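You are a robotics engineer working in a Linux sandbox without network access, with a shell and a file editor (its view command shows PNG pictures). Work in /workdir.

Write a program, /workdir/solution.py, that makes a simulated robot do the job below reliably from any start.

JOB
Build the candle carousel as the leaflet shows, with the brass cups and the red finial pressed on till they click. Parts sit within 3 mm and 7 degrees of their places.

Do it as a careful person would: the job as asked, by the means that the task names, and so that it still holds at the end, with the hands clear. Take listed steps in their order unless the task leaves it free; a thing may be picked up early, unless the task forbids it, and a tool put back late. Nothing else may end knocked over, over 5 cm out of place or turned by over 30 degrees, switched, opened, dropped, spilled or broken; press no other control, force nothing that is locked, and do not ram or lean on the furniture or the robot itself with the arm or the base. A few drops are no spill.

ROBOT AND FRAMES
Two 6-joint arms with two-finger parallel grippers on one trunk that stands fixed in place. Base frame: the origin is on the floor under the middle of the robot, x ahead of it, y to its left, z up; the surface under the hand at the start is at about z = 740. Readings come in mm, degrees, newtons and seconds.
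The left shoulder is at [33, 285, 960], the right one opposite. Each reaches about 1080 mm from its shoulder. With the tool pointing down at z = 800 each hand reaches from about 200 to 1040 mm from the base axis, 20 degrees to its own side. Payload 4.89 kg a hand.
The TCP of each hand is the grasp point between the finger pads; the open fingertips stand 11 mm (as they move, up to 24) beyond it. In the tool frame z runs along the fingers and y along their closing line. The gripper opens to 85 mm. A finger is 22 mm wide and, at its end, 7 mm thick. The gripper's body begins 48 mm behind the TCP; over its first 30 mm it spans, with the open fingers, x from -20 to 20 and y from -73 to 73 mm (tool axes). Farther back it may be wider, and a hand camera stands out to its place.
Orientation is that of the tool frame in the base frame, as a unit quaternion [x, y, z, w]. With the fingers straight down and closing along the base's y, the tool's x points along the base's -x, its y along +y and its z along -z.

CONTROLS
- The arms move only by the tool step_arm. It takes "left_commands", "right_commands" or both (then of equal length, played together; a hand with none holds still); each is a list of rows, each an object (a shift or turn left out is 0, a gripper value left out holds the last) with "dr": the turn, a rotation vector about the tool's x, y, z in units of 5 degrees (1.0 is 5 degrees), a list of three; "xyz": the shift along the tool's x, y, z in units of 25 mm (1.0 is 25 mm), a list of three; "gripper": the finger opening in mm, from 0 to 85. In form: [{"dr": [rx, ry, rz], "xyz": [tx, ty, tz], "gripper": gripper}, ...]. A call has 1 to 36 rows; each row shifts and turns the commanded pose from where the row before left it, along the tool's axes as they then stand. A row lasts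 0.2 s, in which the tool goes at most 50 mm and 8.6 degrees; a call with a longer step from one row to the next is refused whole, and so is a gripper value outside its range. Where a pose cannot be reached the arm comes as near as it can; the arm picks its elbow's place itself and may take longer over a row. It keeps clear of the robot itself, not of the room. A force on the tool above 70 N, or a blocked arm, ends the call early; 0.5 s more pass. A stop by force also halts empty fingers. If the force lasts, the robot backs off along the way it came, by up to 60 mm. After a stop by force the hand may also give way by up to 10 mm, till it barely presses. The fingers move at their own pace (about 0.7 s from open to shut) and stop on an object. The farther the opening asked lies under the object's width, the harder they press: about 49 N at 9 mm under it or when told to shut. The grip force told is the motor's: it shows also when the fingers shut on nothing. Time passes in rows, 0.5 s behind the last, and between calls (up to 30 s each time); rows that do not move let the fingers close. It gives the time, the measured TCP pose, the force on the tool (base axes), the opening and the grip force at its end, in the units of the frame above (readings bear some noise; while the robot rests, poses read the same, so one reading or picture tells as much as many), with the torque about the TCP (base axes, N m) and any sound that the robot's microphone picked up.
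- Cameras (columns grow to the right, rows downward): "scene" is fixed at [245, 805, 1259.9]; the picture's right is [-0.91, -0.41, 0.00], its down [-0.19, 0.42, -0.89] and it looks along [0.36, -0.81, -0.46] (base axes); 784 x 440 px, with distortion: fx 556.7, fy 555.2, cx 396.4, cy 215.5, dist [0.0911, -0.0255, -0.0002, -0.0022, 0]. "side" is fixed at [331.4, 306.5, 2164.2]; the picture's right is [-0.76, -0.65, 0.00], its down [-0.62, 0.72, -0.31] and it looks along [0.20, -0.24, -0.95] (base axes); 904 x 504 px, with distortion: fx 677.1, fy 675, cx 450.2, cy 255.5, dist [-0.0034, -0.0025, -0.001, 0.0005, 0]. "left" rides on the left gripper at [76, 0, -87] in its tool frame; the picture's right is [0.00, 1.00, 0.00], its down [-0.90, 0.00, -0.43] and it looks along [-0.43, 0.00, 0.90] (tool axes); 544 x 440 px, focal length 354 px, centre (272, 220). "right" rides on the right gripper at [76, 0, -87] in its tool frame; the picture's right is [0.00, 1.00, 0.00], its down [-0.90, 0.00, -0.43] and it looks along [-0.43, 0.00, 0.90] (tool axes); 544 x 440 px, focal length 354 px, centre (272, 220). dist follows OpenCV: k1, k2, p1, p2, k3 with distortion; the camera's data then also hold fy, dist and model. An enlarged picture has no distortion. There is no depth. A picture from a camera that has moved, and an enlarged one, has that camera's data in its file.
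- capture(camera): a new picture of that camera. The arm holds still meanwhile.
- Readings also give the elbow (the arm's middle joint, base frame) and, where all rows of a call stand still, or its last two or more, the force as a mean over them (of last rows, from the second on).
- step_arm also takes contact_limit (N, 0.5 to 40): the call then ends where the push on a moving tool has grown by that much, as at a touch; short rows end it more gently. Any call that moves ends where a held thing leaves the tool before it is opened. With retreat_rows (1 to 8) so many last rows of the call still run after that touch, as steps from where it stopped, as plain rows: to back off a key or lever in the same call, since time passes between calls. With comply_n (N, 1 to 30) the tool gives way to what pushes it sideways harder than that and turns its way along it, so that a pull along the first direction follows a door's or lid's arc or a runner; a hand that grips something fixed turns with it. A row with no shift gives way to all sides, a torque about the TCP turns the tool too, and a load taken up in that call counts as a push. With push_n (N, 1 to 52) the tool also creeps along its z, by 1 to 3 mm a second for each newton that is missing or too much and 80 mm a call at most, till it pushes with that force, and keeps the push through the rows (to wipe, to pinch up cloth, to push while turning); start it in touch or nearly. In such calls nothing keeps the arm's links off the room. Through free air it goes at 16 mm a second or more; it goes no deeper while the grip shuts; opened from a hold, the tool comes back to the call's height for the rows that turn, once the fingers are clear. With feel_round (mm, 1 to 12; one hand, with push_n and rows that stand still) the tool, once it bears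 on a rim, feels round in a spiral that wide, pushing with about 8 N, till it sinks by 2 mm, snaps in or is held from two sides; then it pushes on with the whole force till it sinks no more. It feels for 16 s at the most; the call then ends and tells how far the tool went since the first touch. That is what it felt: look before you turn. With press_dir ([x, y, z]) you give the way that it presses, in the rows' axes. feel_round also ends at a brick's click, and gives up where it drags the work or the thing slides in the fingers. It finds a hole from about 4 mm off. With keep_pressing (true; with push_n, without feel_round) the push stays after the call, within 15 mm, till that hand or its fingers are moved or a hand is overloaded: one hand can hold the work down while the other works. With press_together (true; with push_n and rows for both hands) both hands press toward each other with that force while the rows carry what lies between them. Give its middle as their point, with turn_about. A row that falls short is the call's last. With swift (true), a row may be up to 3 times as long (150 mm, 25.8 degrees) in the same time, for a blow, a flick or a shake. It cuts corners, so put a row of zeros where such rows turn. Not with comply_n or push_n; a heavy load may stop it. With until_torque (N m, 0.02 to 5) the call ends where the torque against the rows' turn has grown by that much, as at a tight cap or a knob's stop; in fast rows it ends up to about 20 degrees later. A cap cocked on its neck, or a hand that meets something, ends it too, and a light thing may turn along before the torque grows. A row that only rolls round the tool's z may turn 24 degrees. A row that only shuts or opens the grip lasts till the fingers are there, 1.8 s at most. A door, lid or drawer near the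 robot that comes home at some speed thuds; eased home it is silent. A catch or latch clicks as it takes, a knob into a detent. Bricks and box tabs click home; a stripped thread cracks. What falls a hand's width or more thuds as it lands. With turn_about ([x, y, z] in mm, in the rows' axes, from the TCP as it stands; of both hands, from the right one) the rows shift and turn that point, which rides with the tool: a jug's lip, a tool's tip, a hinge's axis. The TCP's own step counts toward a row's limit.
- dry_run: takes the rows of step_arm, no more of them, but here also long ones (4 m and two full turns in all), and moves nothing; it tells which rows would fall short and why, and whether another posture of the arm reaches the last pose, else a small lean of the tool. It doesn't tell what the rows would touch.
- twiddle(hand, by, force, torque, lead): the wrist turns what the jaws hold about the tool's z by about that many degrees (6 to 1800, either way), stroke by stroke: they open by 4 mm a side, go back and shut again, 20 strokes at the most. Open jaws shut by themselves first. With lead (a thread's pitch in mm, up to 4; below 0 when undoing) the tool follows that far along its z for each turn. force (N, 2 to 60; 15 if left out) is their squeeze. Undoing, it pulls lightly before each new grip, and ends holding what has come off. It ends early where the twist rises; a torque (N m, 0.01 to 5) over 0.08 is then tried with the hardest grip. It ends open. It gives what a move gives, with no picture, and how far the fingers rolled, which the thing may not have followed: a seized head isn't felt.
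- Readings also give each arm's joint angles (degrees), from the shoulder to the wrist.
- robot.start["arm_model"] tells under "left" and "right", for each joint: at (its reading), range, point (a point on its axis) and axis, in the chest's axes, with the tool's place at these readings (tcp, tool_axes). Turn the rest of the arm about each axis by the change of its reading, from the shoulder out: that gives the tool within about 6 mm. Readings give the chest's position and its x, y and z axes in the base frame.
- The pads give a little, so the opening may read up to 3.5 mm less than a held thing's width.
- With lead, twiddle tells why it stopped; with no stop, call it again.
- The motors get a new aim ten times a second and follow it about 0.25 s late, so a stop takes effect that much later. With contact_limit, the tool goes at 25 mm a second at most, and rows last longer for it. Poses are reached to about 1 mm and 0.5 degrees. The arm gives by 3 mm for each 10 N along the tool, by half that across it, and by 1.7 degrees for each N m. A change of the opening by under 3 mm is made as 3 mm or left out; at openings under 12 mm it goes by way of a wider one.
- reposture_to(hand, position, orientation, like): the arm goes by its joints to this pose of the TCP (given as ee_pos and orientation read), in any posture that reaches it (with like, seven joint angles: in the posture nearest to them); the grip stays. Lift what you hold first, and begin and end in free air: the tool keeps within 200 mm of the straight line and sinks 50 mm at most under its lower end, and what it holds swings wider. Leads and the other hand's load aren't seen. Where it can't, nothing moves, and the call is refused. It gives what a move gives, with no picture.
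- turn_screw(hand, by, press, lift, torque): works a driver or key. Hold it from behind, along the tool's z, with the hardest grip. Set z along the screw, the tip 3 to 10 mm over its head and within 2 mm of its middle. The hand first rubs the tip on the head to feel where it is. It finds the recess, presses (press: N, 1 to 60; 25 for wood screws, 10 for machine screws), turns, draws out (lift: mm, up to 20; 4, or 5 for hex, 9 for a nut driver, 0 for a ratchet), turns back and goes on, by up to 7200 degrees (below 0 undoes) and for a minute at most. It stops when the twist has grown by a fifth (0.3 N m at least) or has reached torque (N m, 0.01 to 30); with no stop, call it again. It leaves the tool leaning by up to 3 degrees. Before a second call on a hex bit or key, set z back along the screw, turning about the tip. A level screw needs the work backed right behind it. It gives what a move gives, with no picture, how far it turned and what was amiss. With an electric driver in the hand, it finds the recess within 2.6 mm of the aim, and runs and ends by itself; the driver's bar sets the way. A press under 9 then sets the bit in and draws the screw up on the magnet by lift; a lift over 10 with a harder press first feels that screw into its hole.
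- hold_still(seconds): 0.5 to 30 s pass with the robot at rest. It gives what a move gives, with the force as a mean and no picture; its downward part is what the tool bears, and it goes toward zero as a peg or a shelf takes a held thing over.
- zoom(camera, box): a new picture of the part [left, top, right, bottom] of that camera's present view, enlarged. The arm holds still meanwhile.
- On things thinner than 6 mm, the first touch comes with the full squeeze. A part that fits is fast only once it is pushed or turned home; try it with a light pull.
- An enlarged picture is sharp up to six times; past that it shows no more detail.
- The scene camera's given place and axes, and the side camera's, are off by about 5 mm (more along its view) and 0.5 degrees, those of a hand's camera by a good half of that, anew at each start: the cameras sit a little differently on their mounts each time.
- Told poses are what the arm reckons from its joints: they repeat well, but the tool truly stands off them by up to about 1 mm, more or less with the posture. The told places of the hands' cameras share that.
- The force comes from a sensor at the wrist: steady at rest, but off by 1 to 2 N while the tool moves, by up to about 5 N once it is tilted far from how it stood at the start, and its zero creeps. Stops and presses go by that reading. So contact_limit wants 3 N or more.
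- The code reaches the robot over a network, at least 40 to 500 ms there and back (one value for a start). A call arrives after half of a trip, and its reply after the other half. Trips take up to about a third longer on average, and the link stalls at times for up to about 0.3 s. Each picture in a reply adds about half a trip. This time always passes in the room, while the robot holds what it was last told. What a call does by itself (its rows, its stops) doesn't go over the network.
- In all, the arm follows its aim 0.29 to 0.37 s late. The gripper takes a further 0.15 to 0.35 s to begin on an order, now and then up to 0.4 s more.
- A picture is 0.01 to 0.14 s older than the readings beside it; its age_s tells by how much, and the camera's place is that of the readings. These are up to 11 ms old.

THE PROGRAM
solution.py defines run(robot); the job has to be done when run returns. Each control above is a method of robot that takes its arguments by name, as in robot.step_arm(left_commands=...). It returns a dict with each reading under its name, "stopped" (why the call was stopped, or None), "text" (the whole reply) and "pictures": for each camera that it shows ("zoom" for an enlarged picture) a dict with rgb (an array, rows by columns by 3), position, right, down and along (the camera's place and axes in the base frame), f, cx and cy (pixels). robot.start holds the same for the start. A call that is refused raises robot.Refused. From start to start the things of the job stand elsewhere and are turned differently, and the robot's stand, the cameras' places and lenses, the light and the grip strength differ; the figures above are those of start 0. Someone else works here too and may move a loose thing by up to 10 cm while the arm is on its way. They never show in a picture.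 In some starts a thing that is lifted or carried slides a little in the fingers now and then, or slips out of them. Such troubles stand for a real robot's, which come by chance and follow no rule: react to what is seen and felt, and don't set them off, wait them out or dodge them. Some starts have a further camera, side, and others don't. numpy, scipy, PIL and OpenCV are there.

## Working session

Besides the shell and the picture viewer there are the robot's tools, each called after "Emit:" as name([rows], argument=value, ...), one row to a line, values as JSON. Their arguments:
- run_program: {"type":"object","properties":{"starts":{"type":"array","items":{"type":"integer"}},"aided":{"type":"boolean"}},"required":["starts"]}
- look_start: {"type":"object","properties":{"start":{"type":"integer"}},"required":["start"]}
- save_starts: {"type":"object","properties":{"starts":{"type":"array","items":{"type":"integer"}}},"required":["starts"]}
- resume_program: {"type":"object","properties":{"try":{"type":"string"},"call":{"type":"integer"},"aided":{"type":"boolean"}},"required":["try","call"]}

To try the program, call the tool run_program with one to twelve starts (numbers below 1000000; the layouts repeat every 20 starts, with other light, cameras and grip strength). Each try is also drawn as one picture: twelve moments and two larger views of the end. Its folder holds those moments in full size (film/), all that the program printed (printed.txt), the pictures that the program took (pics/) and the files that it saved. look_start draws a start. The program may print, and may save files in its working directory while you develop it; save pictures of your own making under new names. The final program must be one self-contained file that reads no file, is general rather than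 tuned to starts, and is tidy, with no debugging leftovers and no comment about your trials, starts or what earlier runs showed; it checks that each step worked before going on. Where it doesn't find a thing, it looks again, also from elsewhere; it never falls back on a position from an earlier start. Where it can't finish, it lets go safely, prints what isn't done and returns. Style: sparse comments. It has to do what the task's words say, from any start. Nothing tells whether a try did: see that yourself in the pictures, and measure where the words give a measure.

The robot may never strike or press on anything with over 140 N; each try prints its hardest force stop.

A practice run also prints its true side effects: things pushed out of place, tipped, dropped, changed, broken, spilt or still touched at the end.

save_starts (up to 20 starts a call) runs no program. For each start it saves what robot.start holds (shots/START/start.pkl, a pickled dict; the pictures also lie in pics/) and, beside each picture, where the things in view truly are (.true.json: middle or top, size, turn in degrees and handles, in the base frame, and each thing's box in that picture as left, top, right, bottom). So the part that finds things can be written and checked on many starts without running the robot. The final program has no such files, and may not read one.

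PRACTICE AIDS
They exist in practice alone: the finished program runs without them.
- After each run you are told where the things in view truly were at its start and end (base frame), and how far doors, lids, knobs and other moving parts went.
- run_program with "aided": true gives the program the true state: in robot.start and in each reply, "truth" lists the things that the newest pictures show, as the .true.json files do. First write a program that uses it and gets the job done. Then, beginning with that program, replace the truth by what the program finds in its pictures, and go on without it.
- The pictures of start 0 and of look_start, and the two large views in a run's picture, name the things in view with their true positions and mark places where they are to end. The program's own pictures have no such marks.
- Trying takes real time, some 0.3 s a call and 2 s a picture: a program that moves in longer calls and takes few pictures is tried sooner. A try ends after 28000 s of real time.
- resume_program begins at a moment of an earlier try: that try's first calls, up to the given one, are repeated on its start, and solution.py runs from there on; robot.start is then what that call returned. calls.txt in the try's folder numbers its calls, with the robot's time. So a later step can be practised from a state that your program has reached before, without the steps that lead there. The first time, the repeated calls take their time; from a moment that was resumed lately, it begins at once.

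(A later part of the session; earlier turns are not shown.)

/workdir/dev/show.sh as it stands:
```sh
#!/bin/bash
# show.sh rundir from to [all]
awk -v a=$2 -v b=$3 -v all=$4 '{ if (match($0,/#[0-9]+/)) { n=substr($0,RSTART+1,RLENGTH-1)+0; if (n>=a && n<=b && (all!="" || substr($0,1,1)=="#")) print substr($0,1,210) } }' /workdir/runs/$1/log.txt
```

View /workdir/v/crop.png

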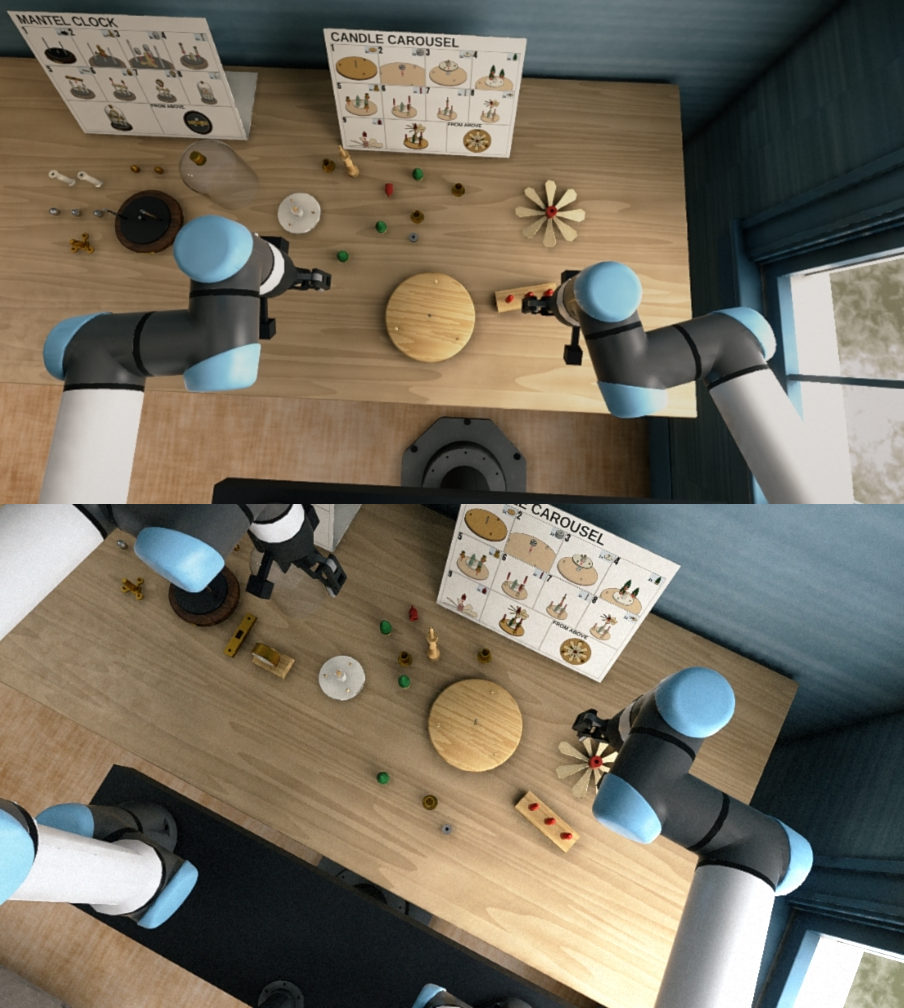

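```bash
cd /workdir && dev/show.sh 011_start105 164 167 all | cut -c1-260; dev/show.sh 011_start110 201 203 all | cut -c1-260; cat dev/t_plan.py; cat dev/t_find.py
```

```text
  #164 t=541.2 l 6r  [620.5, 292.2, 790.9] F [-1.7, -0.1, 0.1] g 21.9 40.0  
  #165 t=546.2 l 26r  [649.9, 176.4, 894.3] F [-1.7, 0.6, -0.2] g 12.3 0.0 stopped in row 16 (left hand): the held thing left the tool; the commanded pose is now the measured one {'heard': 'thud'}
#165 TROUBLE Looking again: the left arm did not get there (stopped in row 16 (left hand): the held thing left the tool; the commanded pose is now the measured one)
  #166 t=547.6 l 3r  [649.9, 176.5, 894.4] F [-1.33, 0.19, 0.08] g 12.3 0.1  
  #167 t=550.1 l 9r  [649.9, 176.8, 944.5] F [-1.9, -0.3, -0.2] g 12.3 0.0  
#201 inspect tree at [591.5 165.4  17.4] x=[ 0.1 -0.   0.  -0.   0.  -0.1] s=0.71 n=289 | true-est [-0.7 -0.5  0.2] tilt 102
  #202 t=608.6 l 6r  [590.7, 159.9, 797.1] F [0.9, 0.1, 1.0] g 17.2 0.1 stopped in row 6 (left hand): the held thing left the tool; the commanded pose is now the measured one 
#202 TROUBLE Looking again: the left arm did not get there (stopped in row 6 (left hand): the held thing left the tool; the commanded pose is now the measured one)
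  #203 t=610.1 l 3r  [590.8, 159.9, 797.3] F [1.02, 0.0, 0.94] g 17.2 0.1  
# offline planning test: perfect arm, perfect sight, random fallen parts
exec(open('lib.py').read())
import random, traceback
class Fake:
    class Refused(Exception): pass
    def __init__(s,n): s.start=start(n)
def send(self, rows, **o):
    if not hasattr(self,'cmd'): self.cmd=self.tool
    r=dict(self.reply)
    for row in rows:
        assert np.linalg.norm(row['xyz'])*25<=50 and np.linalg.norm(row.get('dr',[0,0,0]))*5<=8.6,row
        self.cmd=self.cmd@frame(turn(*np.multiply(row.get('dr',[0,0,0]),5))[:3,:3],np.multiply(row['xyz'],25))
        if 'gripper' in row: r[self.side+'_finger_gap']=max(row['gripper'],getattr(self,'stop',0))
    r[self.side+'_ee_pos']=self.cmd[:3,3]-self.bias; r[self.side+'_orientation']=Rotation.from_matrix(self.cmd[:3,:3]).as_quat(); r['stopped']=None
    self.reply=r
Arm.send=send
_sink=Arm.sink
Arm.sink=lambda self,d,l,p: _sink(self,d-{1.5:3,1.2:10}.get(p,0),l,p)
def press(self,f): self.snapped=f>20
Arm.press=press
class B(Builder):
    def inspect(s,*a,**k): pass
    def check_hold(s,arm): return False
    def take(s,arm,thing,grip,gap):
        arm.stop=thing.width; s.log.append(f"{thing.kind.name[:4]}{arm.side[0].upper()}{np.linalg.norm(lean_and_yaw(thing.pose@grip)[0]):.0f}")
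        Builder.take(s,arm,thing,grip,gap); arm.stop=0
def world(n):
    T=[Thing(NAMES[t['name']],true_pose(t)) for t in truth(n) if t['name'] in NAMES]
    clock=[t for t in T if t.kind is CLOCK]
    d=clock[0].pose[:2,3]-[520,445] if clock else np.array([0,150.])
    T=[t for i,t in enumerate(T) if not any(u.kind is t.kind and apart(u.pose,t.pose)<5 for u in T[:i])]
    T=[t for t in T if t.kind is not DOME]+[Thing(DOME,shift(695+d[0],480+d[1]))]
    x=820+d[0]; ok=[y for y in range(-150,151,10) if all(t.cloud[(abs(t.cloud[:,1]-y)<215)][:,0].max(initial=0)<x-10 for t in T)]
    if ok: T.append(Thing(LEAFLET,shift(x,min(ok,key=abs))))
    T.append(Thing(LEAFLET,shift(x,670+d[1])))
    return T
def trial(n,seed,p):
    rnd=random.Random(seed); b=B(Fake(n)); b.things=world(n); b.log=[]; b.mark_area()
    for a in b.arms: a.move(raised(a.aim,100))
    for kind in STEPS:
        for host,(ix,seat) in product(b.every(kind.host),enumerate(kind.seats)):
            loose=[t for t in b.every(kind) if not t.host]
            if not loose: b.log.append('?'+kind.name); continue
            if kind.lies and rnd.random()<p:
                t=rnd.choice(loose); sp=b.space(b.arms[0],t); old=t.pose
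                for _ in range(100):
                    c=old[:3,3]*[1,1,0]+[rnd.gauss(0,50),rnd.gauss(0,50),0]
                    t.pose=moved(kind.resting(rnd.choice(kind.lies),rnd.uniform(0,360)),c)
                    if sp.distance(t.cloud,30)>1.5 and apart(t.pose,b.base.pose)>105 and not any(clash(t,o) for o in b.things if o is not t): break
                else: t.pose=old
            for i in range(6):
                try:
                    if b.fill(kind,host,ix): break
                except Trouble as e:
                    T=[t for t in b.every(kind) if not t.host]
                    print(n,seed,'TROUBLE',e,b.log[-2:],[(t.pose[:3,3].round(),round(heading(t.pose[:3,2])),round(b.space(b.arms[0],t).distance(t.cloud,50))) for t in T if not t.upright],flush=True)
                    if DEBUG: raise
                    for a in b.arms: a.load=None; a.stop=0; a.cmd=a.aim=pointing((400,560*np.sign(a.chain.points[0,1]),340),0); a.send([STILL])
                    if not T: b.things.append(Thing(kind,seat,host))
                    else: t=min(T,key=lambda t:t.upright); t.host,t.local=host,seat
                    break
            else: print(n,seed,'LOOP',b.log[-6:]); t=loose[0]; t.host,t.local=host,seat
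    return b
DEBUG=False
if __name__=='__main__':
    for n in eval(sys.argv[1]):
        t0=time.time(); b=trial(n,n+int(sys.argv[3]),float(sys.argv[2])); print(n,f'{time.time()-t0:.0f}s',len(b.log),' '.join(l for l in b.log if not l.endswith(('L0','R0'))),flush=True)
exec(open('lib.py').read())
ORDER=CONTENTS
SEEN_=[]; _ex=examine
def examine(*a):
    r=_ex(*a); SEEN_.append(r); return r
def first_truth(L,upto):
    out={}
    for n,ts in L['truth']:
        if n<=upto:
            for t in ts: out[(t['name'],tuple(np.round(np.array(t['centre'])/8)))]=t
    return list(out.values())
for run in sys.argv[2:]:
    L=loadp(run); V=L['views']
    S=[d for d in V if d.get('tag')=='survey'][:6]
    T=L.get('start_truth') or first_truth(L,S[-1]['n']+30)
    last={d['side']:d for d in V}
    vs=[view_of(d,np.eye(4),740) if sys.argv[1]=='raw' else view_of(d,last[d['side']]['mount'],last[d['side']]['level']) for d in S]
    known=[]; print('==',run)
    for kind,count in ORDER:
        t0=time.time(); SEEN_.clear(); f=find(vs,kind,count,known,0.33 if kind.width else 0.15); known+=f; out=[]
        for th in f: th.s=[s for p,s in SEEN_ if p is th.local][0]
        for th in f:
            P=[true_pose(t) for t in T if NAMES.get(t['name']) is kind]
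            if not P or kind in(CLOCK,DOME,LEAFLET): out.append(f"[{th.s:.2f} {th.pose[:2,3].round()}]"); continue
            p=min(P,key=lambda p:apart(p,th.pose))
            out.append(f"[{th.s:.2f} d={apart(p,th.pose):.0f} z={th.pose[2,3]-p[2,3]:.0f}"+(f" yaw={wrap(heading(p[:3,0])-heading(th.pose[:3,0]),kind.period):.0f}" if kind.period else f" ax={angle_between(p[:3,2],th.pose[:3,2]):.0f}" if kind is FINIAL or not th.upright else '')+']')
        rest=[s for p,s in SEEN_ if not any(p is t.local for t in f)]
        nxt=max(rest) if rest else None
        print(' ',kind.name[:9],f'{time.time()-t0:.1f}s',len(SEEN_),*out,'MISSING'*(len(f)<count),f"next {nxt:.2f}" if nxt else '')
```

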